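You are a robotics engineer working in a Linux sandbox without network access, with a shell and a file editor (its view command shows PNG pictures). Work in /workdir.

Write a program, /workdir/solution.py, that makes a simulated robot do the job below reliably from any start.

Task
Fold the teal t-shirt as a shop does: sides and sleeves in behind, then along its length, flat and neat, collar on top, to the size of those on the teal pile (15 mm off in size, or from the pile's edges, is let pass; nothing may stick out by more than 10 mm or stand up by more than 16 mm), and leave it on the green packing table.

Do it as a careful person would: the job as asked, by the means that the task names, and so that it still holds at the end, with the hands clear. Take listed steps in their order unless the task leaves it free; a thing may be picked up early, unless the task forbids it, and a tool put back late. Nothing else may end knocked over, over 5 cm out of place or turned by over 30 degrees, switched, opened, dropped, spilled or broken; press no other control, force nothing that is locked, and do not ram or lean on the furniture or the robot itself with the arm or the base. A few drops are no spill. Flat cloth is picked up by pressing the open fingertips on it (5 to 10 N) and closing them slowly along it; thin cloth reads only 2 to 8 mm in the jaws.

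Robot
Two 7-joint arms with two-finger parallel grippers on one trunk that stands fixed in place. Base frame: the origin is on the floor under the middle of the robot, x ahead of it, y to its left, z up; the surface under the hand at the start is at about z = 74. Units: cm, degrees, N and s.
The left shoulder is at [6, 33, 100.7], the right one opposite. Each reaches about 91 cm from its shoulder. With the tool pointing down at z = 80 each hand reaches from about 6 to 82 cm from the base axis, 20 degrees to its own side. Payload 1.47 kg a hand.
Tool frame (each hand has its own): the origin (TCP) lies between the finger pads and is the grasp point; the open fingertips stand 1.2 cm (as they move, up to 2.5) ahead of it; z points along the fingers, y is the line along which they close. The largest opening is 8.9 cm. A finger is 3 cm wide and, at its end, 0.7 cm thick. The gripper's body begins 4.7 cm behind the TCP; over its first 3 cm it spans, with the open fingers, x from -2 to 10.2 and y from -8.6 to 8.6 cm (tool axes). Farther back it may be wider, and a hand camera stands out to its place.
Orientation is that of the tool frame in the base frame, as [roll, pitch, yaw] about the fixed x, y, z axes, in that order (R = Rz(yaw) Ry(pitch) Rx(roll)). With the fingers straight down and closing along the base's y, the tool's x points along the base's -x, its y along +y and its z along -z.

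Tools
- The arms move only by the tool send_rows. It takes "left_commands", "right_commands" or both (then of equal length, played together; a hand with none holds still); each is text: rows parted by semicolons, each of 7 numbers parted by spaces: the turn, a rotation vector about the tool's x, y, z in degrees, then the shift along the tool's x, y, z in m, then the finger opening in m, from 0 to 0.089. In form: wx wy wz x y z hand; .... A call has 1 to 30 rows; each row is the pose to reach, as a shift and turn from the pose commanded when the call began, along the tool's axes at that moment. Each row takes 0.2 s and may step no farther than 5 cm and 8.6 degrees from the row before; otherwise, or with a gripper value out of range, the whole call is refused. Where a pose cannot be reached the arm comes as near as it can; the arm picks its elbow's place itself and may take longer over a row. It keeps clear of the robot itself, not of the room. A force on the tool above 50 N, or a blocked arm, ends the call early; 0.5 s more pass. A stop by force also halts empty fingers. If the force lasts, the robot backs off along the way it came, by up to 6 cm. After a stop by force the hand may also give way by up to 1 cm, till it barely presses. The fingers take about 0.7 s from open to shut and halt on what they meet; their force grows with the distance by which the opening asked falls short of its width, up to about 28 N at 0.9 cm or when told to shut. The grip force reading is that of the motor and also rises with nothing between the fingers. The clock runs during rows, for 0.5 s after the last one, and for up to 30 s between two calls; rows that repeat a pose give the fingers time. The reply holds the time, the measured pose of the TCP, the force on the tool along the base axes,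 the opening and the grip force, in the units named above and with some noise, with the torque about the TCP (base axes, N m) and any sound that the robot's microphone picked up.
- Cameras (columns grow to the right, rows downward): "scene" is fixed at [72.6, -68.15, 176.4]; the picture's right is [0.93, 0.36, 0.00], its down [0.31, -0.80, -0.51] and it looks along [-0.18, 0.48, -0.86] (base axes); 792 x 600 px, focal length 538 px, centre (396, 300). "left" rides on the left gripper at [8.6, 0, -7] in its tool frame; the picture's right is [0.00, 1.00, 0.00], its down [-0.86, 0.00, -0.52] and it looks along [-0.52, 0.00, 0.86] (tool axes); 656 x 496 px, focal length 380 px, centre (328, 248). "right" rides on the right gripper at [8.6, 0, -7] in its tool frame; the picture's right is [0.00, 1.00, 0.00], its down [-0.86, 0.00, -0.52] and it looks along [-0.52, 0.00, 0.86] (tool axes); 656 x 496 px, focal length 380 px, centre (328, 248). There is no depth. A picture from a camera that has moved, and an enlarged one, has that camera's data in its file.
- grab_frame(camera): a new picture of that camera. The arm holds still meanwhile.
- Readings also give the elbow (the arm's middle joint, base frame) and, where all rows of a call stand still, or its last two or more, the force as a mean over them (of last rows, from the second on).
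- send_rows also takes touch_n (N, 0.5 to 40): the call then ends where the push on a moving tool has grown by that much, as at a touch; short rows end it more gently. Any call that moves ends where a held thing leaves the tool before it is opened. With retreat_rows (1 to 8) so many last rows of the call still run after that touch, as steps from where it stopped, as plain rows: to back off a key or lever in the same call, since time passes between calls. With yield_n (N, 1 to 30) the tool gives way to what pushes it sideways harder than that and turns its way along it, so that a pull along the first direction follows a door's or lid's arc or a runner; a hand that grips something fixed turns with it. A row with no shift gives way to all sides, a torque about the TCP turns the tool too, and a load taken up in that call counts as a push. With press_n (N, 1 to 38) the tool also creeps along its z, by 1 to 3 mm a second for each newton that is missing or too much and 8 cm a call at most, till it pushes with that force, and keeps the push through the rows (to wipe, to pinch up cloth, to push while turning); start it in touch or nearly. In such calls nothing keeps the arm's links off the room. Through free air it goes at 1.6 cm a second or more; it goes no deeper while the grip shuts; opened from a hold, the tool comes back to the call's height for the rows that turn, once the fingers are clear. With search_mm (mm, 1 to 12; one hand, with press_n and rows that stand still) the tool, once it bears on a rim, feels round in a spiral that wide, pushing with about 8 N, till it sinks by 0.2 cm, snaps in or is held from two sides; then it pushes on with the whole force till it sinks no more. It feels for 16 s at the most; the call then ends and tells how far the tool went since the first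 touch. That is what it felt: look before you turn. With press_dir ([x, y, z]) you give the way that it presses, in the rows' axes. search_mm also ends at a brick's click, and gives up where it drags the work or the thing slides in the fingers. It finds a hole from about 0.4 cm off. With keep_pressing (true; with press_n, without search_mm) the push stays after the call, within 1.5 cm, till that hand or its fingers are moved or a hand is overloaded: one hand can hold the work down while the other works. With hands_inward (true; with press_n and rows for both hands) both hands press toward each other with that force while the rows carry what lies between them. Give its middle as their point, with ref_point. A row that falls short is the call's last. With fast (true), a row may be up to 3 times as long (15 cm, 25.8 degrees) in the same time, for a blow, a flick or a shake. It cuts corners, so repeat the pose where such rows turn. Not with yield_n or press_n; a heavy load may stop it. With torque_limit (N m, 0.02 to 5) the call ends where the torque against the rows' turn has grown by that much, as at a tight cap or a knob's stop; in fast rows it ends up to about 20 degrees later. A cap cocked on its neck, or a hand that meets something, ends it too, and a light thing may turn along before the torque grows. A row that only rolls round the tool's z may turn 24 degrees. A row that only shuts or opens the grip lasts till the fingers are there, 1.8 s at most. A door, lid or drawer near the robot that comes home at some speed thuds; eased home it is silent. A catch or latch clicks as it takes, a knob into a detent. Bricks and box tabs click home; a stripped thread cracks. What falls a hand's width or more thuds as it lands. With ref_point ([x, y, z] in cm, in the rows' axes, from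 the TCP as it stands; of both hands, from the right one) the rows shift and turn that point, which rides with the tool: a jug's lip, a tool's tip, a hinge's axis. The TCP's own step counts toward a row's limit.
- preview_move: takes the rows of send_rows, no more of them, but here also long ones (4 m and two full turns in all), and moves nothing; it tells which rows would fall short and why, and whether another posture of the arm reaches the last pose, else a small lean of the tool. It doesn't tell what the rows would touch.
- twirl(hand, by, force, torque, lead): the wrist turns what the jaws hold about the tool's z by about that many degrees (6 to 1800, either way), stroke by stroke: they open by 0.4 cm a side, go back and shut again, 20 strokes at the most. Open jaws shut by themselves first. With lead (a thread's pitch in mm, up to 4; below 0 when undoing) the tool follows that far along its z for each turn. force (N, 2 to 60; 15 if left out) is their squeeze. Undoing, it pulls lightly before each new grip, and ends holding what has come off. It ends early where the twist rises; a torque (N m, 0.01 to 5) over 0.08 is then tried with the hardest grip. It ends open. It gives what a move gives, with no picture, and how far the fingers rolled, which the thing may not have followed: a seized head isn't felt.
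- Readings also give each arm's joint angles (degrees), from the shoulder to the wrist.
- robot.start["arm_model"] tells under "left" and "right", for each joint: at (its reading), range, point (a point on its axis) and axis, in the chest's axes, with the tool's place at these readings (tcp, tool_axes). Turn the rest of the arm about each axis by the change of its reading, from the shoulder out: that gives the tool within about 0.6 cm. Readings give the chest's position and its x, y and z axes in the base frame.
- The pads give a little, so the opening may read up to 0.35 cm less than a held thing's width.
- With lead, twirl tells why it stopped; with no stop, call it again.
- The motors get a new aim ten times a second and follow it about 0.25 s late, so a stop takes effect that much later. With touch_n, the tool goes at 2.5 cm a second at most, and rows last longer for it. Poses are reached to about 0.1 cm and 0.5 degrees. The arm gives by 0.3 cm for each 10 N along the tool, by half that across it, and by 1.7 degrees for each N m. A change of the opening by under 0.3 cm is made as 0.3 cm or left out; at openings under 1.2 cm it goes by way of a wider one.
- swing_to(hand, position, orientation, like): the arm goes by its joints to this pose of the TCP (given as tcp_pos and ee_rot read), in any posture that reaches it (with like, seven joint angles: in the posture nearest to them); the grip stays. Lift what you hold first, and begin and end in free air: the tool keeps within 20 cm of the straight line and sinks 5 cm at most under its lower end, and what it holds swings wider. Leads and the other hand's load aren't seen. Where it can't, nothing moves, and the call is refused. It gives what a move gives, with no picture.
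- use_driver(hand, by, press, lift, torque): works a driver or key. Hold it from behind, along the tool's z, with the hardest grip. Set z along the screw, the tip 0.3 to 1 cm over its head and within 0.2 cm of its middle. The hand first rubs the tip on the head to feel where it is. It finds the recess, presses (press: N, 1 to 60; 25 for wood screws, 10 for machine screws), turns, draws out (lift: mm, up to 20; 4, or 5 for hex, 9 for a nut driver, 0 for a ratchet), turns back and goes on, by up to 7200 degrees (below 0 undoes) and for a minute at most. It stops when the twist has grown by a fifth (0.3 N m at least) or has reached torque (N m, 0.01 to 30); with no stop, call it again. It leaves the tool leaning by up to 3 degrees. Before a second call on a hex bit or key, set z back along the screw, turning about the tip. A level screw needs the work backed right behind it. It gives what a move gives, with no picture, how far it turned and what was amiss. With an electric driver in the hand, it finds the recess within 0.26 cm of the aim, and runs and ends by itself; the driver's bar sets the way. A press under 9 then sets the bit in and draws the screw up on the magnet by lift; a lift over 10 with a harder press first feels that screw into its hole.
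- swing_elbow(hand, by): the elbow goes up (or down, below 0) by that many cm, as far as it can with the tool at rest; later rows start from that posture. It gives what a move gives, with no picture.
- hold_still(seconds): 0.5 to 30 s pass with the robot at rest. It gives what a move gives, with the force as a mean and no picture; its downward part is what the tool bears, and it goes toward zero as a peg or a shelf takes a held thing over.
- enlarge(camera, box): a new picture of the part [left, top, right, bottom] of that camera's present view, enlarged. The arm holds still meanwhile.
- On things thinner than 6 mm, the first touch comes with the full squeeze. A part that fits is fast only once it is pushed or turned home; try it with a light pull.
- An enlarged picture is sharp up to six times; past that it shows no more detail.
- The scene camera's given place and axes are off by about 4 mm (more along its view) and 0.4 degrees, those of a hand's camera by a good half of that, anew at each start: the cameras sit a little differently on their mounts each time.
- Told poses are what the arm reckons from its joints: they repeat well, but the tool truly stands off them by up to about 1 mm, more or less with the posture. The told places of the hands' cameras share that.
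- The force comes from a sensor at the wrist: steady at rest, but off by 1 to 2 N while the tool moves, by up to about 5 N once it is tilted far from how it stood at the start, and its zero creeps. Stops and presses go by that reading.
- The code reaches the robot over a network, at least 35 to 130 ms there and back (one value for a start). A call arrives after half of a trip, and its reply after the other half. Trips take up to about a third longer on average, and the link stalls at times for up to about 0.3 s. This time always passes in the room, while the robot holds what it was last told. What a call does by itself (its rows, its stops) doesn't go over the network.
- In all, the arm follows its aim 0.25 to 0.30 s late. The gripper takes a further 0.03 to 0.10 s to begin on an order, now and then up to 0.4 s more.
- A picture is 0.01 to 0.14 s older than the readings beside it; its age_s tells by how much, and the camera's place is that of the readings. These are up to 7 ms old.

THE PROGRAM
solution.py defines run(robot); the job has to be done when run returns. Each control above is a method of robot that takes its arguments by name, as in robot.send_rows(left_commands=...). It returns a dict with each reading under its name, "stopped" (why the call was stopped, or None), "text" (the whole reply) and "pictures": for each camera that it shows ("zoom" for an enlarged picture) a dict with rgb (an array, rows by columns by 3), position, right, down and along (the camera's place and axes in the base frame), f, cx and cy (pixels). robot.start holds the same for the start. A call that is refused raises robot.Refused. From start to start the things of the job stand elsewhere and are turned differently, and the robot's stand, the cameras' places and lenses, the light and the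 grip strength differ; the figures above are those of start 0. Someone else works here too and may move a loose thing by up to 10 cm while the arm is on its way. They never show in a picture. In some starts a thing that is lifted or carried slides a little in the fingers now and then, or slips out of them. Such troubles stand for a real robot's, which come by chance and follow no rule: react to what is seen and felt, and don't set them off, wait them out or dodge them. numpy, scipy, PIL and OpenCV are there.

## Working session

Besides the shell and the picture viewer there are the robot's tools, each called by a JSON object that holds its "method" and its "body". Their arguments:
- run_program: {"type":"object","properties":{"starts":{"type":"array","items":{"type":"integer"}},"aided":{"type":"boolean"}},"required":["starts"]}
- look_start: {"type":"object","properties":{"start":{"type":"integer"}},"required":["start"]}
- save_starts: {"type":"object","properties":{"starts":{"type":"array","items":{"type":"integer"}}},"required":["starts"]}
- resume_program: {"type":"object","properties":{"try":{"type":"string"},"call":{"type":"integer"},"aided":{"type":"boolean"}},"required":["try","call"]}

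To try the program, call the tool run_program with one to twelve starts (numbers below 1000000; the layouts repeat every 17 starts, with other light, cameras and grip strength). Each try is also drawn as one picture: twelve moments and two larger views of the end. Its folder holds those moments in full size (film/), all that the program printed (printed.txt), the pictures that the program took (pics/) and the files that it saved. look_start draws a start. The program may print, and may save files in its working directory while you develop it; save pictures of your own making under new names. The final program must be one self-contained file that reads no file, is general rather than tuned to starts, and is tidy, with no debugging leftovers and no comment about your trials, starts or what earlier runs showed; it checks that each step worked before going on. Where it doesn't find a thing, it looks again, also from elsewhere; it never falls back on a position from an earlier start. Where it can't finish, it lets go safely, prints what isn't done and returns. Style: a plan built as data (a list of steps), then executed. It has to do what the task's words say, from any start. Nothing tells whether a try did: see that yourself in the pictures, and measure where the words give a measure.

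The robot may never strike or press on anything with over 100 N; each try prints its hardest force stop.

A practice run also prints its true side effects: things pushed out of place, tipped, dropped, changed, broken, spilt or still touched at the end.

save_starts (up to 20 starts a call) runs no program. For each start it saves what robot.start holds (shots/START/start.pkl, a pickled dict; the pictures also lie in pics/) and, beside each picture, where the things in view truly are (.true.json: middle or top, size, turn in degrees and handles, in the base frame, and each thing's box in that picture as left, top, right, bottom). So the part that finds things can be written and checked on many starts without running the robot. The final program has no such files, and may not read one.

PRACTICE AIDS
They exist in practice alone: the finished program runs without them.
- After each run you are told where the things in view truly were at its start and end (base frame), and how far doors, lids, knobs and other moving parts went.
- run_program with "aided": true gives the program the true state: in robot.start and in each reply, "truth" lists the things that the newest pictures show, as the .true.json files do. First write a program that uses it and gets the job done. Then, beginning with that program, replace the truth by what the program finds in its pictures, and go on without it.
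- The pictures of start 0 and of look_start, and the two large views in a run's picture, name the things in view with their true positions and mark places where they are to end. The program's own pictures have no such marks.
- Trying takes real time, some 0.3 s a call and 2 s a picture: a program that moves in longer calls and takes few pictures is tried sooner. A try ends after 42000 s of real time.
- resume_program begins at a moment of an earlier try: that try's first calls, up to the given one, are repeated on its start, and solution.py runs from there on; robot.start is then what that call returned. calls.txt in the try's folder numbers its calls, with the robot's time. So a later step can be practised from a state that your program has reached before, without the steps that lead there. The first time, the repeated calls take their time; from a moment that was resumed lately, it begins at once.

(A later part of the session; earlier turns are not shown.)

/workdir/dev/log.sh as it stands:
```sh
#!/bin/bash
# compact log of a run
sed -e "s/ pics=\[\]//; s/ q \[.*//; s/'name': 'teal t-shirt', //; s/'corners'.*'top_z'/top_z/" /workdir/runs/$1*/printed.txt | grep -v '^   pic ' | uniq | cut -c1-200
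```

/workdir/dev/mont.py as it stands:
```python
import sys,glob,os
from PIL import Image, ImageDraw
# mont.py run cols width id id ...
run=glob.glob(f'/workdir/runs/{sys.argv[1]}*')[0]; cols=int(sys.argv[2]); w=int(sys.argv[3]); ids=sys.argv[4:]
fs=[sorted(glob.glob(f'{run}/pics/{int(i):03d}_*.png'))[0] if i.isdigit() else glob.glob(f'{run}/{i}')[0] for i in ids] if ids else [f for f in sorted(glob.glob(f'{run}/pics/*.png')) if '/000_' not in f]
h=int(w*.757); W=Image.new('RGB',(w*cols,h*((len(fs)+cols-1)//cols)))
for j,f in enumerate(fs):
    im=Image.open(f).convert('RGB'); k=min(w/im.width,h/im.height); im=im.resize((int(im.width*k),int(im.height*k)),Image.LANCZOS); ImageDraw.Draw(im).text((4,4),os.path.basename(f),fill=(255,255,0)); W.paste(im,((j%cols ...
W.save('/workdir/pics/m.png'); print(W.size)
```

```bash
cd /workdir; sed -i 's#/workdir/runs/$1\*#/workdir/runs/$1*#' dev/log.sh; dev/log.sh 006_start1 | awk '!/truth/ || !s[$0]++' | sed -n 7,200p | grep -v "^   truth" | cut -c1-150; python3 dev/mont.py 006_start1 5 390
```

```text
[48.58696956 -7.08203957] [-0.04013179  0.9991944 ]
marks [14.9246227   2.24939419] [23.73449545 29.75882998] [18.80367423 21.81045694] [-0.84976717  0.52715819] [21.79300562 26.32108771]
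[down] t=8.1 real=9 stop=None
     left [26.34, 18.72, 76.94] [172.2, 0.1, 124.1] F [0.2, -0.1, 0.2] gap 2.96 gf 0.0
     right [34.42, -5.37, 76.9] [171.9, -0.1, 92.2] F [0.0, -0.2, 0.0] gap 2.96 gf 0.0
[pinch] t=10.6 real=33 stop=None
     left [27.66, 19.59, 76.64] [171.7, 0.0, 124.2] F [0.2, 0.8, 3.3] gap 0.2 gf 28.0
     right [35.82, -5.34, 76.61] [172.1, -0.1, 92.4] F [-1.1, -0.6, 3.2] gap 0.52 gf 5.9
[fold] t=16.2 real=95 stop=None
     left [41.84, 20.05, 77.52] [-150.2, 0.0, 58.3] F [-0.1, 0.3, 0.0] gap 0.17 gf 28.1
     right [34.7, -4.84, 77.56] [-150.1, 0.2, 89.9] F [-0.1, 0.0, 0.5] gap 0.49 gf 4.6
[release] t=18.3 real=109 stop=None
     left [46.41, 17.26, 82.6] [-149.6, 0.4, 58.2] F [-0.4, 0.0, -0.3] gap 2.99 gf 0.1
     right [40.15, -4.92, 82.69] [-150.2, 0.2, 89.9] F [-0.3, -0.2, 0.2] gap 2.99 gf 0.2
[overview] t=20.5 real=111 stop=None
     left [42.88, 12.95, 114.01] [179.7, -19.9, 90.1] F [0.1, 0.2, -0.6] gap 8.87 gf 0.0
     right [40.11, -25.05, 99.88] [-179.7, -0.2, 90.2] F [0.6, -0.6, 0.1] gap 2.99 gf 0.0
near edge -10.295350743207894 0.03699288735579949
marks [14.43575688  1.6436213 ] [23.65457816 29.17255197] [18.65020235 21.12120563] [-0.84930969  0.52789492] [21.6802787  25.65733916]
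[down] t=23.8 real=115 stop=None
     left [61.88, 19.09, 76.84] [-171.8, -0.1, 58.0] F [-0.1, -0.2, -0.2] gap 3.04 gf 0.0
     right [54.62, -5.42, 76.93] [-172.2, 0.0, 90.1] F [-0.1, -0.7, 0.7] gap 2.99 gf 0.0
[pinch] t=26.4 real=134 stop=None
     left [60.93, 19.64, 76.58] [-172.1, -0.3, 58.0] F [-0.5, 0.1, 5.9] gap 0.2 gf 27.7
     right [53.41, -5.37, 76.6] [-172.3, -0.1, 89.7] F [2.0, -0.3, 6.1] gap 0.32 gf 3.0
[fold] t=31.3 real=184 stop=None
     left [39.29, 19.52, 77.78] [150.4, -0.1, 121.9] F [-0.5, 0.0, -0.3] gap 0.2 gf 27.9
     right [44.89, -5.57, 77.26] [150.5, 0.1, 90.1] F [-0.1, -0.5, -0.1] gap 0.32 gf 2.9
[release] t=33.4 real=199 stop=None
     left [34.91, 16.54, 83.19] [149.8, 0.3, 121.8] F [0.0, 0.2, 0.0] gap 2.99 gf 0.0
     right [39.58, -5.41, 82.69] [150.0, -0.1, 90.2] F [0.2, -0.2, 0.1] gap 2.99 gf 0.1
[overview] t=35.8 real=201 stop=None
     left [41.22, 12.96, 113.99] [-179.8, -20.4, 90.0] F [0.2, 0.3, -0.4] gap 8.87 gf 0.1
     right [39.93, -24.95, 100.0] [179.9, 0.1, 90.1] F [-0.1, -0.4, 0.1] gap 2.99 gf 0.2
strip widths [19.1, 19.1, 19.1, 18.7, 18.5, 18.2, 18.1, 18.2] len 39.29497667379913
[swing] t=40.9 real=204 stop=None
     left [51.91, 33.55, 94.01] [-179.8, -0.1, -0.1] F [0.2, 0.0, -0.8] gap 8.87 gf 0.0
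     right [39.97, -24.95, 100.0] [179.8, 0.3, 90.1] F [0.2, -0.3, 0.2] gap 2.99 gf 0.0
[] t=43.9 real=206 stop=None
     left [49.98, 30.5, 87.96] [179.6, 0.0, 0.0] F [0.1, -0.2, -0.4] gap 4.0 gf 0.2
     right [32.24, 26.55, 90.24] [-179.9, 0.0, 179.9] F [0.7, -0.5, 0.4] gap 4.0 gf 0.1
left 9.403013422886803 [ 7.825418   37.16447921] [ 7.05614474 33.54533309]
right 8.865465009762836 [-7.41639584 37.7691477 ] [-6.64712258 34.15000158]
[down] t=46.0 real=210 stop=None
     left [48.46, 28.43, 77.18] [172.2, 0.1, -12.8] F [-0.1, -0.2, -0.5] gap 4.0 gf 0.1
     right [33.72, 29.31, 77.18] [-172.4, -0.1, -168.8] F [0.2, -0.2, 0.3] gap 4.0 gf 0.1
[pinch] t=48.9 real=236 stop=None
     left [48.17, 26.66, 76.75] [171.9, -0.1, -12.5] F [0.3, 2.1, 5.6] gap 0.55 gf 5.4
     right [34.25, 27.48, 76.81] [-172.1, 0.5, -168.8] F [0.4, -0.8, 7.7] gap 0.43 gf 28.1
end {'left': array([7.05614474, 5.14964359]), 'right': array([-6.64712258,  4.5449751 ])}
[up] t=51.7 real=266 stop=None
     left [47.61, 11.76, 84.79] [-173.9, -0.1, -1.0] F [0.1, -0.1, -0.5] gap 0.52 gf 5.5
     right [33.97, 11.84, 84.74] [174.5, -0.3, 179.2] F [0.0, -0.1, 0.2] gap 0.43 gf 28.3
[over] t=54.4 real=294 stop=None
     left [47.42, -3.0, 79.19] [-160.1, -3.9, 10.5] F [0.2, 0.4, 0.2] gap 0.49 gf 4.6
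     right [33.86, -3.3, 79.04] [160.2, -4.3, 167.8] F [-0.5, -0.2, 0.6] gap 0.43 gf 27.7
[release] t=57.1 real=310 stop=None
     left [47.43, -7.9, 89.2] [-160.8, -4.0, 10.5] F [-0.1, 0.2, -0.2] gap 2.99 gf 0.1
     right [33.68, -8.35, 89.16] [160.4, -4.2, 167.8] F [0.2, -0.1, 0.2] gap 2.99 gf 0.1
[] t=59.6 real=311 stop=None
     left [58.61, 10.03, 98.01] [-179.8, -0.2, 0.0] F [-0.2, 0.0, -0.4] gap 8.87 gf 0.1
     right [37.54, 2.17, 97.94] [179.8, 12.2, -179.9] F [0.1, -0.6, 0.2] gap 8.87 gf 0.2
[] t=61.9 real=313 stop=None
     left [52.57, 5.37, 86.01] [-180.0, 0.2, 0.1] F [0.0, -0.1, -0.1] gap 8.87 gf 0.0
     right [28.55, -0.85, 86.09] [-179.7, 0.2, -179.9] F [0.1, -0.2, 0.4] gap 8.87 gf 0.0
(1950, 1475)
```

View /workdir/pics/m.png

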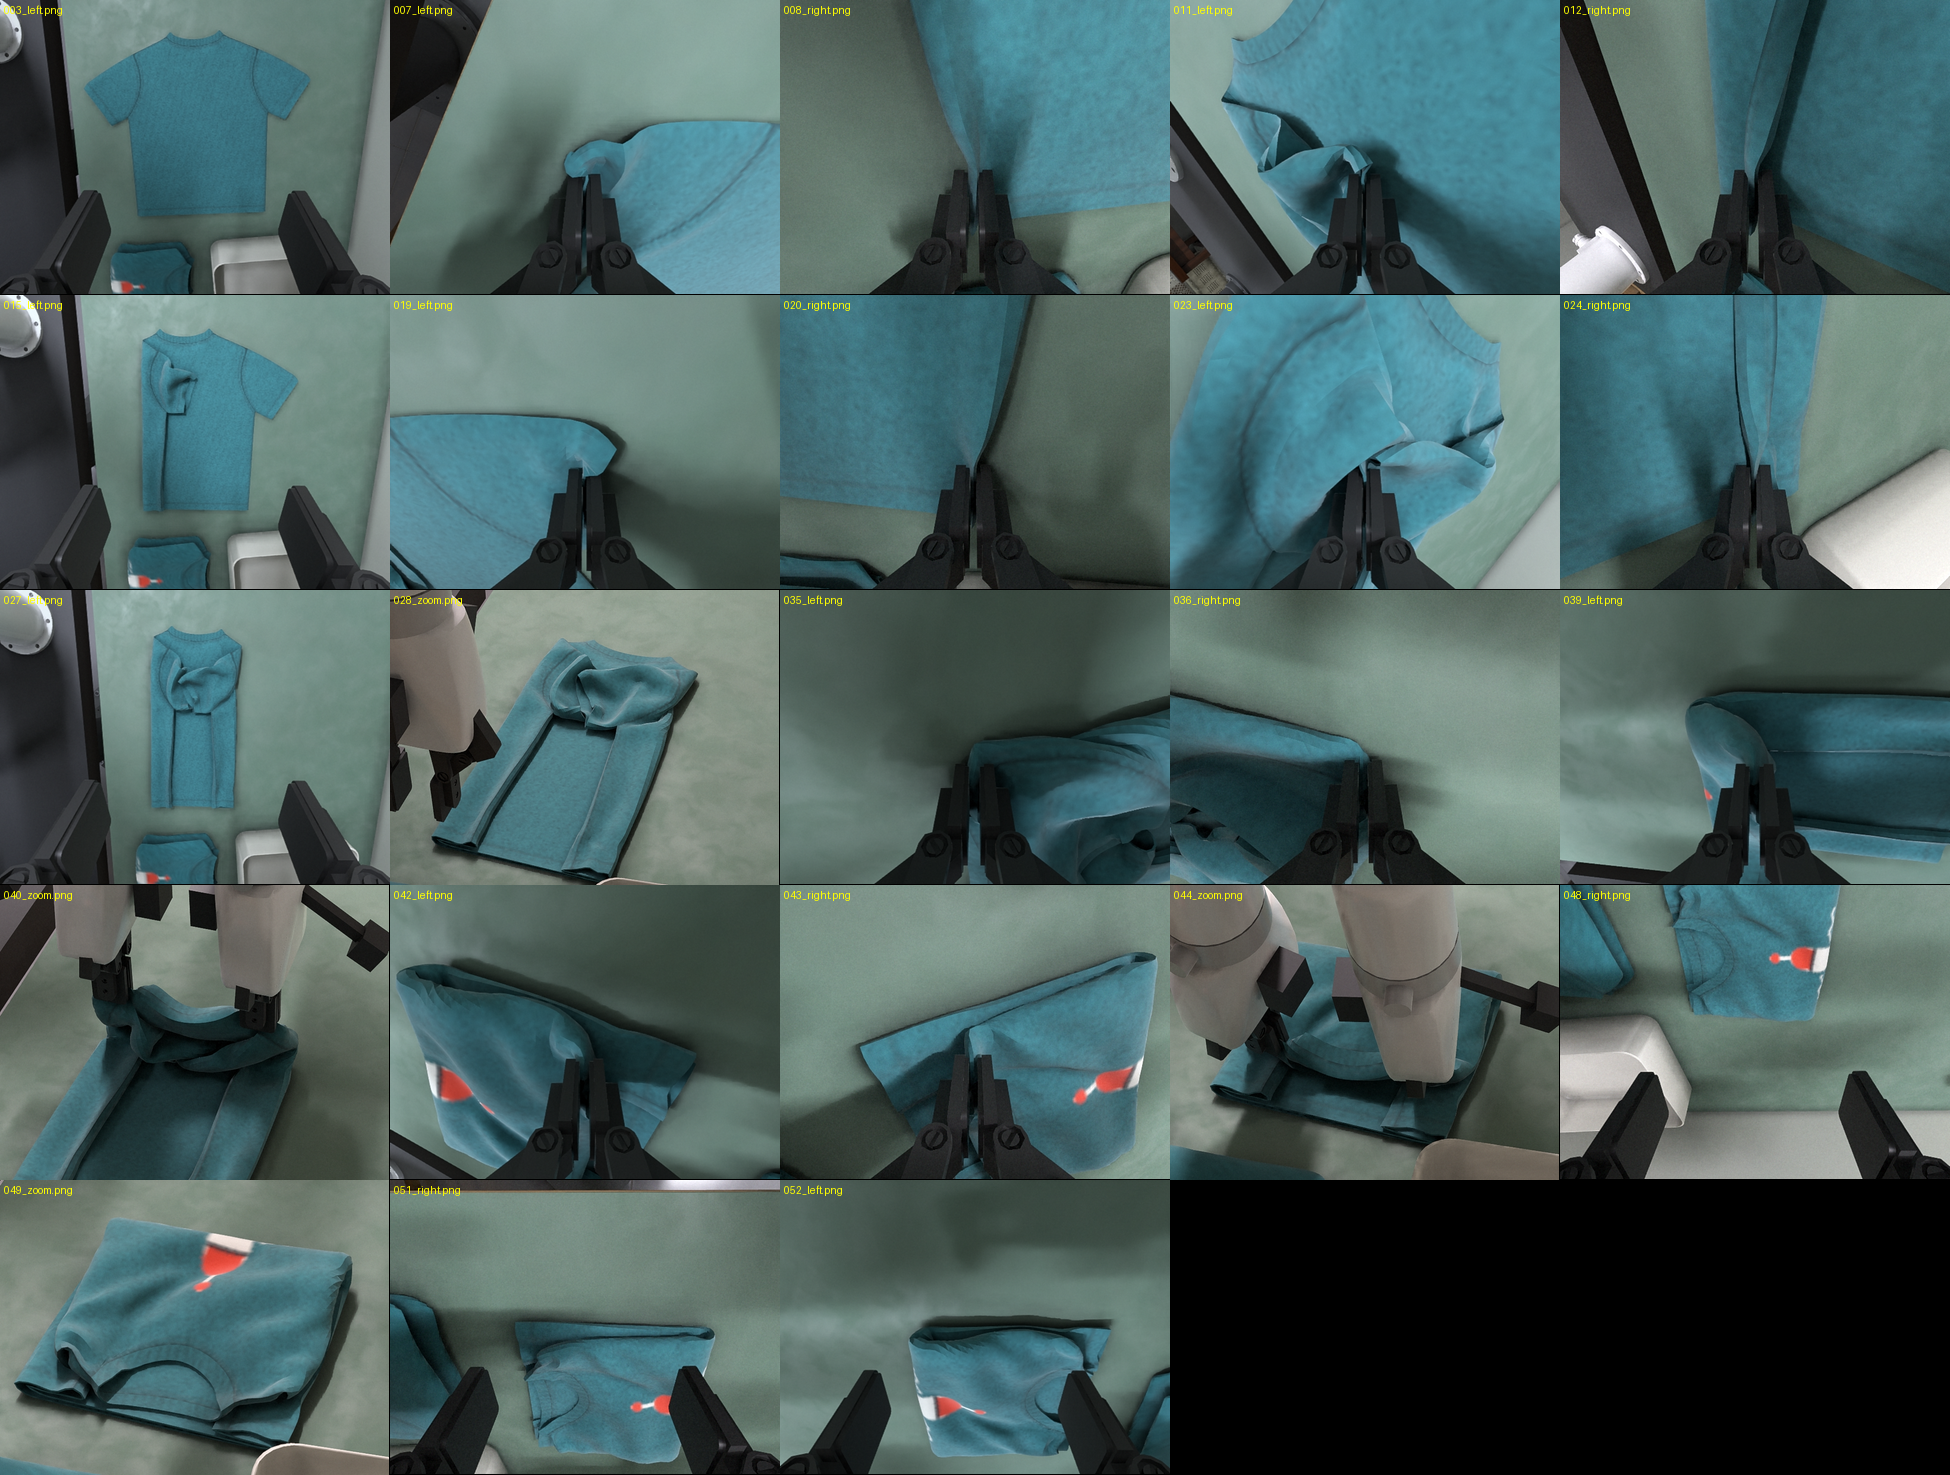

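```bash
cd /workdir; cat dev/lib.py; cat dev/see.py
```

```text
import time
import numpy as np, cv2
from scipy.spatial.transform import Rotation as Rot, Slerp
HANDS=('left','right')
def down(yaw, lean=(0,0)):
    """tool pointing down with its x at yaw; lean = (towards x, towards y) of the hand's top, degrees"""
    R=Rot.from_euler('xyz',[180,0,yaw],degrees=True)
    return Rot.from_rotvec(np.radians([-lean[1],lean[0],0]))*R
class Rig:
    def __init__(s,robot):
        s.r=robot; s.last=robot.start; s.open={h:min(8.9,s.last[h+'_finger_gap']) for h in HANDS}; s.t0=time.time()
    def pos(s,h): return np.array(s.last[h+'_tcp_pos'],float)
    def rot(s,h): return Rot.from_euler('xyz',s.last[h+'_ee_rot'],degrees=True)
    def log(s,tag):
        L=s.last
        print(f"[{tag}] t={L['clock']} real={time.time()-s.t0:.0f} stop={L['stopped']} pics={list(L.get('pictures',{}))}")
        for h in HANDS: print('    ',h,L[h+'_tcp_pos'],L[h+'_ee_rot'],'F',L[h+'_wrist_force'],'gap',L[h+'_finger_gap'],'gf',L[h+'_gripper_force'],'q',L[h+'_joint angles'])
    def rows(s,h,poses):
        p0,R0=s.pos(h),s.rot(h)
        return '; '.join(' '.join(f'{v:.5f}' for v in [*(R0.inv()*R).as_rotvec(degrees=True),*(R0.inv().apply(np.array(p)-p0)/100),o/100]) for p,R,o in poses)
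    def play(s,tracks,tag='',**kw):
        n=len(next(iter(tracks.values())))
        k=int(np.ceil(n/30)); m=int(np.ceil(n/k))
        for i in range(0,n,m):
            s.last=s.r.send_rows(**{h+'_commands':s.rows(h,t[i:i+m]) for h,t in tracks.items()},**kw)
            s.log(tag)
            if s.last['stopped']: break
        for h,t in tracks.items(): s.open[h]=t[-1][2]
        return s.last
    def go(s,*ways,step=4.0,turn=7.5,tag='',hold=0,**kw):
        hands=[h for h in HANDS if any(h in w for w in ways)]
        cur={h:(s.pos(h),s.rot(h),s.open[h]) for h in hands}
        tr={h:[] for h in hands}
        for w in ways:
            nxt={h:tuple(c if v is None else v for v,c in zip(w.get(h,(None,)*3),cur[h])) for h in hands}
            n=max(1,*[int(np.ceil(max(np.linalg.norm(np.array(nxt[h][0])-cur[h][0])/step,np.degrees((cur[h][1].inv()*nxt[h][1]).magnitude())/turn))) for h in hands],w.get('n',1))
            for h in hands:
                (p,R,o),(p1,R1,o1)=cur[h],nxt[h]; rv=(R.inv()*R1).as_rotvec()
                for t in np.arange(1,n+1)/n: tr[h].append((p+(np.array(p1)-p)*t,R*Rot.from_rotvec(rv*t),o+(o1-o)*t))
            cur={h:(np.array(v[0],float),v[1],v[2]) for h,v in nxt.items()}
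        for h in hands: tr[h]+= [tr[h][-1]]*hold
        return s.play(tr,tag,**kw)
    def swing(s,h,p,R,like=None):
        kw={} if like is None else {'like':list(like)}
        s.last=s.r.swing_to(hand=h,position=[float(v) for v in p],orientation=[float(v) for v in R.as_euler('xyz',degrees=True)],**kw); s.log('swing')
    def pic(s,cam):
        t=time.time(); r=s.r.grab_frame(camera=cam); print('   pic',cam,f'{time.time()-t:.1f}s'); 
        for x in r.get('truth',[]) or []:
            if isinstance(x,dict) and x.get('name')=='teal t-shirt': print('   truth',x)
        return r['pictures'][cam]
    def zoom(s,P,half=12):
        p=s.r.start['pictures']['scene']; d=np.array(P)-p['position']; z=d@p['along']
        u,v=p['cx']+p['f']*(d@p['right'])/z,p['cy']+p['f']*(d@p['down'])/z; w=half*p['f']/z
        return s.r.enlarge(camera='scene',box=[int(max(0,u-w)),int(max(0,v-.75*w)),int(min(792,u+w)),int(min(600,v+.75*w))])['pictures']['zoom']
TIP=2.5
def tipose(xy,z,yaw,lean=(0,0),o=None):
    R=down(yaw,lean); return (np.array([xy[0],xy[1],z])-R.apply([0,0,TIP]),R,o)
def yaw_for(m,near):
    a=np.degrees(np.arctan2(m[1],m[0]))+90
    return near+(a-near+90)%180-90
def shirt_truth(g,cam='left'):
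    r=g.r.grab_frame(camera=cam)
    t=[x for x in r['truth'] if x['name']=='teal t-shirt']
    if t: print('   truth',t[0]); return t[0]
class Frame:
    def __init__(s,o,v):
        s.o=np.array(o,float); s.v=np.array(v,float)/np.linalg.norm(v); s.u=np.array([-s.v[1],s.v[0]])
        if s.u[0]<0: s.u=-s.u
    def p(s,a,b): return s.o+a*s.u+b*s.v
    def d(s,a,b): return a*s.u+b*s.v
def fit_frame(local,world):
    local=np.array(local,float); world=np.array(world,float)[:,:2]
    lc,wc=local.mean(0),world.mean(0); U,S,Vt=np.linalg.svd((world-wc).T@(local-lc)); Q=U@Vt
    return Frame(wc-Q@lc,Q[:,1])
def pinch(g,spec,zs,opening=3.0,tag='pinch'):
    # spec: hand -> (P, m, yaw)
    at=lambda h,o,z,oo:tipose(spec[h][0]-spec[h][1]*o/2,z,spec[h][2],o=oo)
    g.go({h:at(h,opening,zs+4,opening) for h in spec},{**{h:at(h,opening,zs+.1,opening) for h in spec},'n':3},tag='down')
    os_=[opening,opening]+list(np.linspace(opening,1.3,4))+[.4,.4]
    cmd=[opening,opening,opening]+list(np.linspace(opening,1.3,4))+[0]
    g.play({h:[at(h,o,zs+.1,c) for o,c in zip(os_,cmd)] for h in spec},tag,press_n=7)
def overview(g,cx=43):
    g.go({h:(g.pos(h)*[1,1,0]+[0,0,90],None,None) for h in HANDS},{'left':((cx,14,112),down(90,(0,-20)),8.9),'right':((cx,-25,100),down(90),None)},step=4.8,turn=8,tag='overview')
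    return shirt_truth(g)
def side_fold(g,F,side,goal=None,lean_end=0,zs=(74.4,74.4),half=9.0,bend=.6):
    hemhand='left' if F.v[1]<0 else 'right'; cuffhand='right' if hemhand=='left' else 'left'
    e=3.35
    loc={hemhand:(np.array([15.1,2.0]),np.array([-1.,0])),cuffhand:(np.array([22.1,26.7]),np.array([-.866,.5]))}
    sg=np.array([side,1.])
    P={h:(a+e*m) for h,(a,m) in loc.items()}; M={h:m for h,(a,m) in loc.items()}
    spec={h:(F.p(*P[h]*sg),F.d(*M[h]*sg),yaw_for(F.d(*M[h]*sg),90)) for h in HANDS}
    g.go({h:tipose(spec[h][0]-1.5*spec[h][1],84,spec[h][2],o=3.) for h in HANDS},step=4.8,turn=8,tag='above')
    pinch(g,spec,74.4)
    g.pic('left'); g.pic('right')
    G=goal or F; ways=[]
    def way(h,Fr,p,m,z,lean):
        d=Fr.d(*m*sg); return tipose(Fr.p(*p*sg),z,yaw_for(d,90),lean*d)
    l0=lean_end if goal else 0
    ways.append({h:way(h,F,P[h]-.2*M[h],M[h],75.2,0) for h in HANDS})
    if goal: ways.append({**{h:way(h,G,P[h]-.2*M[h],M[h],75.2,l0) for h in HANDS},'n':7})
    end={}
    for t in np.linspace(0,1,13)[1:]:
        w={}
        for h in HANDS:
            a=np.pi*t; r=P[h][0]-half; s=(1-np.cos(a))/2
            u1=2*half+bend-P[h][0]
            ang=np.arctan2(M[h][1],-M[h][0])*(1-2*s); m=np.array([-np.cos(ang),np.sin(ang)])
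            p=np.array([P[h][0]+(u1-P[h][0])*s,P[h][1]])-.2*m
            z1=(zs[0] if h==hemhand else zs[1])+1.0
            z=75.2+(z1-75.2)*t+np.sin(a)*max(2.3,.75*r)
            w[h]=way(h,G,p,m,z,l0+(lean_end-l0)*t); end[h]=(p,m,z1)
        ways.append(w)
    g.go(*ways,tag='fold'); g.pic('left'); g.pic('right')
    ways=[]
    up=np.sin(np.radians(lean_end))*1.5
    for d,dz,o in ((.7,.5*up,0),(1.4,up,2.0),(2.1,up-.2,3.),(3,up-.3,3.),(4,up-.3,3.),(5,up-.3,3),(5.7,up+1,3),(6,up+4,3)):
        ways.append({h:way(h,G,end[h][0]+d*end[h][1],end[h][1],end[h][2]+dz,lean_end)[:2]+(o,) for h in HANDS})
    g.go(*ways,tag='release')
def _local(s,pts): return (np.asarray(pts)-s.o)@np.array([s.u,s.v]).T
Frame.local=_local
def _zoom(s,P,half=12):
    if not hasattr(s,'scene'): s.scene=s.r.start['pictures'].get('scene') or s.r.grab_frame(camera='scene')['pictures']['scene']
    p=s.scene; d=np.array(P)-p['position']; z=d@p['along']
    u,v=p['cx']+p['f']*(d@p['right'])/z,p['cy']+p['f']*(d@p['down'])/z; w=half*p['f']/z
    return s.r.enlarge(camera='scene',box=[int(max(0,u-w)),int(max(0,v-.75*w)),int(min(792,u+w)),int(min(600,v+.75*w))])['pictures']['zoom']
Rig.zoom=_zoom
def unit(a): a=np.asarray(a,float); return a/np.linalg.norm(a)
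def to_plane(pic,uv,z):
    uv=np.asarray(uv,float)
    d=pic['along']+((uv[...,:1]-pic['cx'])*pic['right']+(uv[...,1:]-pic['cy'])*pic['down'])/pic['f']
    return (pic['position']+d*((z-pic['position'][2])/d[...,2:]))[...,:2]
def teal_mask(pic):
    rgb=cv2.GaussianBlur(pic['rgb'].astype(np.float32),(0,0),1.0)
    r,g,b=rgb[...,0],rgb[...,1],rgb[...,2]
    tint=(b-r)/(b+r+24)
    green=(g>1.08*r)&(g>45)
    vals=tint[green]
    lo,hi=np.percentile(vals,[5,99.5]); cut=(lo+hi)/2
    for _ in range(8): cut=(np.median(vals[vals<cut])+np.median(vals[vals>=cut]))/2
    mask=((tint>cut)&(g>1.15*r)).astype(np.uint8)
    return cv2.morphologyEx(mask,cv2.MORPH_OPEN,np.ones((3,3),np.uint8)),cut
def outlines(pic,z):
    mask,_=teal_mask(pic)
    big=cv2.resize(cv2.GaussianBlur(mask*255,(0,0),.8),None,fx=3,fy=3,interpolation=cv2.INTER_LINEAR)>127
    out=[]
    for c in cv2.findContours(big.astype(np.uint8),cv2.RETR_EXTERNAL,cv2.CHAIN_APPROX_NONE)[0]:
        if cv2.contourArea(c)<9*600: continue
        out.append(to_plane(pic,(c[:,0]+.5)/3,z))
    return sorted(out,key=lambda p:-cv2.contourArea(p.astype(np.float32)))
def farthest(pts,d): 
    s=pts@unit(d); return pts[s>s.max()-.06].mean(0)
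def edge_line(pts,lo,hi):
    """straight fit x = a + b*y to points with y in lo..hi"""
    p=pts[(pts[:,1]>lo)&(pts[:,1]<hi)]
    for _ in range(3):
        b,a=np.polyfit(p[:,1],p[:,0],1); e=np.abs(p[:,0]-a-b*p[:,1]); p=p[e<=max(.15,np.percentile(e,80))]
    return a,b
```

```bash
cd /workdir; cat dev/fold.py; cat dev/e5.py; cat dev/log.sh; cat dev/mont.py; cat dev/util.py; ls runs; ls dev
```

```text
def flat_frame(pts):
    m=cv2.moments(pts.astype(np.float32)); c=np.array([m['m10'],m['m01']])/m['m00']
    from scipy.spatial import cKDTree
    tree=cKDTree(pts); q=pts[::12]-c
    def miss(a):
        n=np.array([np.cos(a),np.sin(a)]); return tree.query(q-2*np.outer(q@n,n)+c)[0].mean()
    a=min(np.radians(np.arange(0,180,1.)),key=miss); a=min(a+np.radians(np.arange(-1,1,.1)),key=miss)
    F=Frame(c,(-np.sin(a),np.cos(a))); L=F.local(pts)
    if L[np.argmax(np.abs(L[:,0])),1]<0: F=Frame(c,-F.v); L=F.local(pts)
    return Frame(F.p(0,np.median(L[L[:,1]<L[:,1].min()+1,1])),F.v)
def side_marks(F,pts,side):
    L=F.local(pts)*[side,1]
    hem=farthest(L,(1,-1)); a,b=edge_line(L[L[:,0]>hem[0]-2],1,6); hem=np.array([a+2*b,hem[1]+2])
    tip=farthest(L,(1,.3)); arm=L[L[:,0]>(tip[0]+2*hem[0])/3]; low=farthest(arm,(.26,-1))
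    t=unit(tip-low); m=np.array([-t[1],t[0]])
    s=(arm-low)@t/np.linalg.norm(tip-low); e=arm[(s>.4)&(s<.75)&((arm-low)@m<1.5)]
    print('marks',hem,tip,low,m,e.mean(0))
    return {'hem':(hem,np.array([-1.,0])),'cuff':(e.mean(0),m)}
def look(g,cx,cy=13,z=74.35):
    g.go({h:(g.pos(h)*[1,1,0]+[0,0,max(88,g.pos(h)[2])],None,None) for h in HANDS},{'left':((cx,cy,114),down(90,(0,-20)),8.9),'right':((40,-25,100),down(90),None)},step=4.8,turn=8,tag='overview')
    return outlines(g.pic('left'),z)[0]
def pinch2(g,P,M,near,opening,lean,z=74.45):
    at=lambda h,o,z,c:tipose(P[h]-M[h]*o/2,z,yaw_for(M[h],near[h]),-lean*M[h],c)
    g.go({h:at(h,opening,84,opening) for h in P},{h:at(h,opening,z+3,opening) for h in P},{**{h:at(h,opening,z,opening) for h in P},'n':3},step=4.8,turn=8,tag='down')
    n=int(round((opening-1.3)/.6))+1
    os_=[opening+.1,opening]+list(np.linspace(opening,1.3,n))[1:]+[.7,.4]
    cmd=[opening,opening,opening]+list(np.linspace(opening,1.3,n))[1:]+[0]
    g.play({h:[at(h,o,z,c) for o,c in zip(os_,cmd)] for h in P},'pinch',press_n=7)
    g.pic('left'); g.pic('right')
def side_fold2(g,F,marks,side,line,goal=None,lean0=8,lean1=30,zs=(74.4,74.4),bend=1.8,opening=3.0,out=.3):
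    part={'left':'hem','right':'cuff'} if F.v[1]<0 else {'left':'cuff','right':'hem'}
    sg=np.array([side,1.]); e=opening-out
    M={h:marks[part[h]][1] for h in HANDS}; P={h:marks[part[h]][0]+e*M[h] for h in HANDS}
    pinch2(g,{h:F.p(*P[h]*sg) for h in HANDS},{h:F.d(*M[h]*sg) for h in HANDS},{h:90 for h in HANDS},opening,lean0)
    G=goal or F; ways=[]
    def way(h,Fr,p,m,z,lean,o=None):
        d=Fr.d(*m*sg); return tipose(Fr.p(*p*sg),z,yaw_for(d,90),lean*d,o)
    l0=20 if goal else -lean0
    ways.append({h:way(h,F,P[h]-.2*M[h],M[h],75.2,-lean0) for h in HANDS})
    if goal: ways.append({**{h:way(h,G,P[h]-.2*M[h],M[h],75.2,l0) for h in HANDS},'n':7})
    end={}
    for t in np.linspace(0,1,13)[1:]:
        w={}
        for h in HANDS:
            a=np.pi*t; s=(1-np.cos(a))/2; fl=line(P[h][1]); r=P[h][0]-fl
            u1=2*fl+bend-P[h][0]
            ang=np.arctan2(M[h][1],-M[h][0])*(1-2*s); m=np.array([-np.cos(ang),np.sin(ang)])
            p=np.array([P[h][0]+(u1-P[h][0])*s,P[h][1]])-.2*m
            z1=(zs[0] if part[h]=='hem' else zs[1])+1.1
            z=75.2+(z1-75.2)*t+np.sin(a)*max(2.3,.75*r)
            w[h]=way(h,G,p,m,z,l0+(lean1-l0)*t); end[h]=(p,m,z1)
        ways.append(w)
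    g.go(*ways,tag='fold'); g.pic('left'); g.pic('right')
    ways=[]
    for d,dz,o in ((.5,.3,0),(1.,.6,2.0),(1.5,.7,3.),(2.5,.7,3.),(3.5,.7,3.),(4.5,1.5,3),(5.5,5,3)):
        ways.append({h:way(h,G,end[h][0]+d*end[h][1],end[h][1],end[h][2]+dz,lean1,o) for h in HANDS})
    g.go(*ways,tag='release')
def strip_frame(F,pts):
    L=F.local(pts); n=L[:,1].max()
    a0,b0=edge_line(L[L[:,0]<0],3,n-5); a1,b1=edge_line(L[L[:,0]>0],3,n-5)
    S=Frame(F.p((a0+a1)/2,0),F.d((b0+b1)/2,1)); L=S.local(pts)
    S=Frame(S.p(0,np.median(L[(L[:,1]<3)&(np.abs(L[:,0])<6),1])),S.v); L=S.local(pts)
    print('strip widths',[round(float(np.ptp(L[np.abs(L[:,1]-v)<.3,0])),1) for v in (1,5,10,15,20,25,30,35)],'len',L[:,1].max())
    return S,L
def length_fold2(g,S,L,opening=4.0,lean0=8,lean1=20,slope=12,top=7.,z1=76.8,bend=3.0,over=.6):
    near={'left':0,'right':180}; side={'left':1,'right':-1}
    def m_of(h,a): a=np.radians(a); return np.array([-side[h]*np.sin(a),-np.cos(a)])
    P={}
    for h in HANDS:
        K=L*[side[h],1]; half=np.median(K[(K[:,0]>0)&(np.abs(K[:,1]-33)<2),0])
        ue=max(half-1.4,7.3); m=m_of(h,slope); t=np.array([m[1],-m[0]])
        E=np.array([side[h]*ue,38.]); c=L[(np.abs((L-E)@t)<1.5)&(L[:,1]>30)]
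        E=E+m*np.percentile((c-E)@m,30); P[h]=E+m*(opening-.3); print(h,half,E,P[h])
    n=L[:,1].max()
    pinch2(g,{h:S.p(*P[h]) for h in HANDS},{h:S.d(*m_of(h,slope)) for h in HANDS},near,opening,lean0,z=74.7)
    def pose(h,p,a,z,lean,o=None):
        m=S.d(*m_of(h,a)); return tipose(S.p(*p),z,yaw_for(m,near[h]),-lean*S.v,o)
    end={h:np.array([P[h][0],n-P[h][1]-over]) for h in HANDS}; print('end',end)
    ways=[]
    for t in np.linspace(0,1,21)[1:]:
        s=t*t*(3-2*t)*.5+.5*t; a=slope*(1-2*s)
        z=74.6+(z1-74.6)*t+top*np.sqrt(max(0,1-(2*t-1)**2))**1.3
        ways.append({h:pose(h,P[h]+(end[h]-P[h])*s-m_of(h,a)*.2,a,z,-lean0+(lean1+lean0)*s) for h in HANDS})
    g.go(*ways[:10],tag='up'); g.pic('left'); g.zoom((*S.p(0,22),78),18)
    g.go(*ways[10:],tag='over'); g.pic('left'); g.pic('right'); g.zoom((*S.p(0,9),76),16)
    ways=[]
    for d,dz,o in ((.5,.2,0),(1.,.4,2.0),(1.5,.5,3.),(2.5,.5,3.),(3.5,.5,3.),(4.5,1.5,3),(5,5,3),(5,10,3)):
        ways.append({h:pose(h,end[h]+[0,.2-d],-slope,z1+dz,lean1,o) for h in HANDS})
    g.go(*ways,tag='release')
def final_look(g,S):
    c=S.p(0,9.5)
    g.go({'left':((c[0]+18,c[1]+8,98),down(0),8.9),'right':((c[0]-3,c[1],98),down(180,(-12,0)),8.9)},step=4.8,turn=8); g.pic('right'); g.zoom((*c,75),14)
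    g.go({'left':((c[0]+12,c[1]+3,86),down(0),8.9),'right':((c[0]-12,c[1]-3,86),down(180),8.9)},step=4.8,turn=8); g.pic('right'); g.pic('left')
def to_length_posture(g,S):
    p=S.p(7,38)
    g.swing('left',(p[0]+4,p[1]+3,94),down(0),like=[-20,57,80,105,-55,75,70] if p[1]<13 else [-80,62,97,130,-64,77,48])
    g.go({'right':((p[0]-16,p[1]-4,90),down(180),4.),'left':((p[0]+2,p[1],88),down(0),4.)},step=4.8,turn=8)
def run(robot):
    g=Rig(robot); W=17.8
    g.swing('right',(40,-25,100),down(90),like=[20,-20,0,120,0,80,-70])
    g.swing('left',(47,13,114),down(90,(0,-20)),like=[20,0,0,110,0,70,110])
    pts=outlines(g.pic('left'),74.35)[0]; F=flat_frame(pts); print(F.o,F.v)
    c=F.p(0,20); v=np.array([0,np.sign(F.v[1])]); G=Frame(np.array([41,c[1]])-20*v,v)
    side_fold2(g,F,side_marks(F,pts,-1),-1,lambda v:W/2,G)
    pts=look(g,43); L=G.local(pts); a,b=edge_line(L[L[:,0]<-3],3,34); print('near edge',a,b)
    side_fold2(g,G,side_marks(G,pts,1),1,lambda v:a+b*v+W,zs=(74.4,74.9))
    pts=look(g,41,z=74.6); g.zoom((41,13,75),22); S,L=strip_frame(G,pts)
    to_length_posture(g,S); length_fold2(g,S,L); final_look(g,S)
#!/bin/bash
# compact log of a run
sed -e "s/ pics=\[\]//; s/ q \[.*//; s/'name': 'teal t-shirt', //; s/'corners'.*'top_z'/top_z/" /workdir/runs/$1*/printed.txt | grep -v '^   pic ' | uniq | cut -c1-200
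import sys,glob,os
from PIL import Image, ImageDraw
# mont.py run cols width id id ...
run=glob.glob(f'/workdir/runs/{sys.argv[1]}*')[0]; cols=int(sys.argv[2]); w=int(sys.argv[3]); ids=sys.argv[4:]
fs=[sorted(glob.glob(f'{run}/pics/{int(i):03d}_*.png'))[0] if i.isdigit() else glob.glob(f'{run}/{i}')[0] for i in ids] if ids else [f for f in sorted(glob.glob(f'{run}/pics/*.png')) if '/000_' not in f]
h=int(w*.757); W=Image.new('RGB',(w*cols,h*((len(fs)+cols-1)//cols)))
for j,f in enumerate(fs):
    im=Image.open(f).convert('RGB'); k=min(w/im.width,h/im.height); im=im.resize((int(im.width*k),int(im.height*k)),Image.LANCZOS); ImageDraw.Draw(im).text((4,4),os.path.basename(f),fill=(255,255,0)); W.paste(im,((j%cols)*w,(j//cols)*h))
W.save('/workdir/pics/m.png'); print(W.size)
import pickle, json, numpy as np, cv2
from PIL import Image
def load(i): return pickle.load(open(f'/workdir/shots/{i}/start.pkl','rb'))
def loadpic(path):
    p=json.load(open(path.replace('.png','.json')))
    p={k:(np.array(v) if isinstance(v,list) else v) for k,v in p.items()}
    p['rgb']=np.array(Image.open(path).convert('RGB'))
    return p
def proj(p,P):
    d=np.asarray(P,float)-p['position']
    z=d@p['along']
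    return np.stack([p['cx']+p['f']*(d@p['right'])/z,p['cy']+p['f']*(d@p['down'])/z],-1)
def rect(p,z=74.3,x0=18,x1=84,y0=-40,y1=45,s=10):
    # picture: up = +x, left = +y
    xs=x1-(np.arange(int((x1-x0)*s))+.5)/s; ys=y1-(np.arange(int((y1-y0)*s))+.5)/s
    X,Y=np.meshgrid(xs,ys,indexing='ij')
    uv=proj(p,np.stack([X,Y,np.full_like(X,z)],-1)).astype(np.float32)-.5
    return cv2.remap(p['rgb'],uv[...,0],uv[...,1],cv2.INTER_CUBIC)
def grid(im,x0=18,x1=84,y0=-40,y1=45,s=10,step=5):
    im=im.copy();o=im.copy()
    for x in np.arange(np.ceil(x0/step)*step,x1,step):
        r=int(round((x1-x)*s)); cv2.line(o,(0,r),(im.shape[1],r),(255,255,255),1); cv2.putText(im,f'{x:g}',(2,r-2),0,.4,(255,255,0),1); cv2.putText(o,f'{x:g}',(2,r-2),0,.4,(255,255,0),1)
    for y in np.arange(np.ceil(y0/step)*step,y1,step):
        c=int(round((y1-y)*s)); cv2.line(o,(c,0),(c,im.shape[0]),(255,255,255),1); cv2.putText(im,f'{y:g}',(c+2,12),0,.4,(255,255,0),1); cv2.putText(o,f'{y:g}',(c+2,12),0,.4,(255,255,0),1)
    return cv2.addWeighted(im,.75,o,.25,0)
002_start0
003_start0
004_start0
005_start0
006_start0
006_start1
e1.py
e2.py
e3.py
e4.py
e5.py
fold.py
kin.py
lib.py
log.sh
mont.py
see.py
util.py
```

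```bash
cd /workdir; python3 dev/mont.py 006_start1 4 400; ls runs/006_start1/pics | grep png; cat runs/006_start1/calls.txt | cut -c1-100
```

```text
(1600, 1812)
000_left.png
000_right.png
000_scene.png
003_left.png
007_left.png
008_right.png
011_left.png
012_right.png
015_left.png
019_left.png
020_right.png
023_left.png
024_right.png
027_left.png
028_zoom.png
035_left.png
036_right.png
039_left.png
040_zoom.png
042_left.png
043_right.png
044_zoom.png
048_right.png
049_zoom.png
051_right.png
052_left.png
1 2.2 s swing_to
2 4.7 s swing_to
3 4.7 s grab_frame
4 8.1 s send_rows
5 10.6 s send_rows
6 10.7 s grab_frame
7 10.8 s grab_frame
8 16.2 s send_rows
9 16.2 s grab_frame
10 16.3 s grab_frame
11 18.3 s send_rows
12 20.5 s send_rows
13 20.6 s grab_frame
14 23.8 s send_rows
15 26.4 s send_rows
16 26.4 s grab_frame
17 26.5 s grab_frame
18 31.3 s send_rows
19 31.3 s grab_frame
20 31.4 s grab_frame
21 33.4 s send_rows
22 35.8 s send_rows
23 35.8 s grab_frame
24 35.9 s enlarge
25 40.9 s swing_to
26 43.9 s send_rows
27 46.0 s send_rows
28 48.9 s send_rows
29 49.0 s grab_frame
30 49.0 s grab_frame
31 51.7 s send_rows
32 51.7 s grab_frame
33 51.8 s enlarge
34 54.4 s send_rows
35 54.4 s grab_frame
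36 54.5 s grab_frame
37 54.6 s enlarge
38 57.1 s send_rows
39 59.6 s send_rows
40 59.6 s grab_frame
41 59.7 s enlarge
42 61.9 s send_rows
43 62.0 s grab_frame
44 62.0 s grab_frame
```

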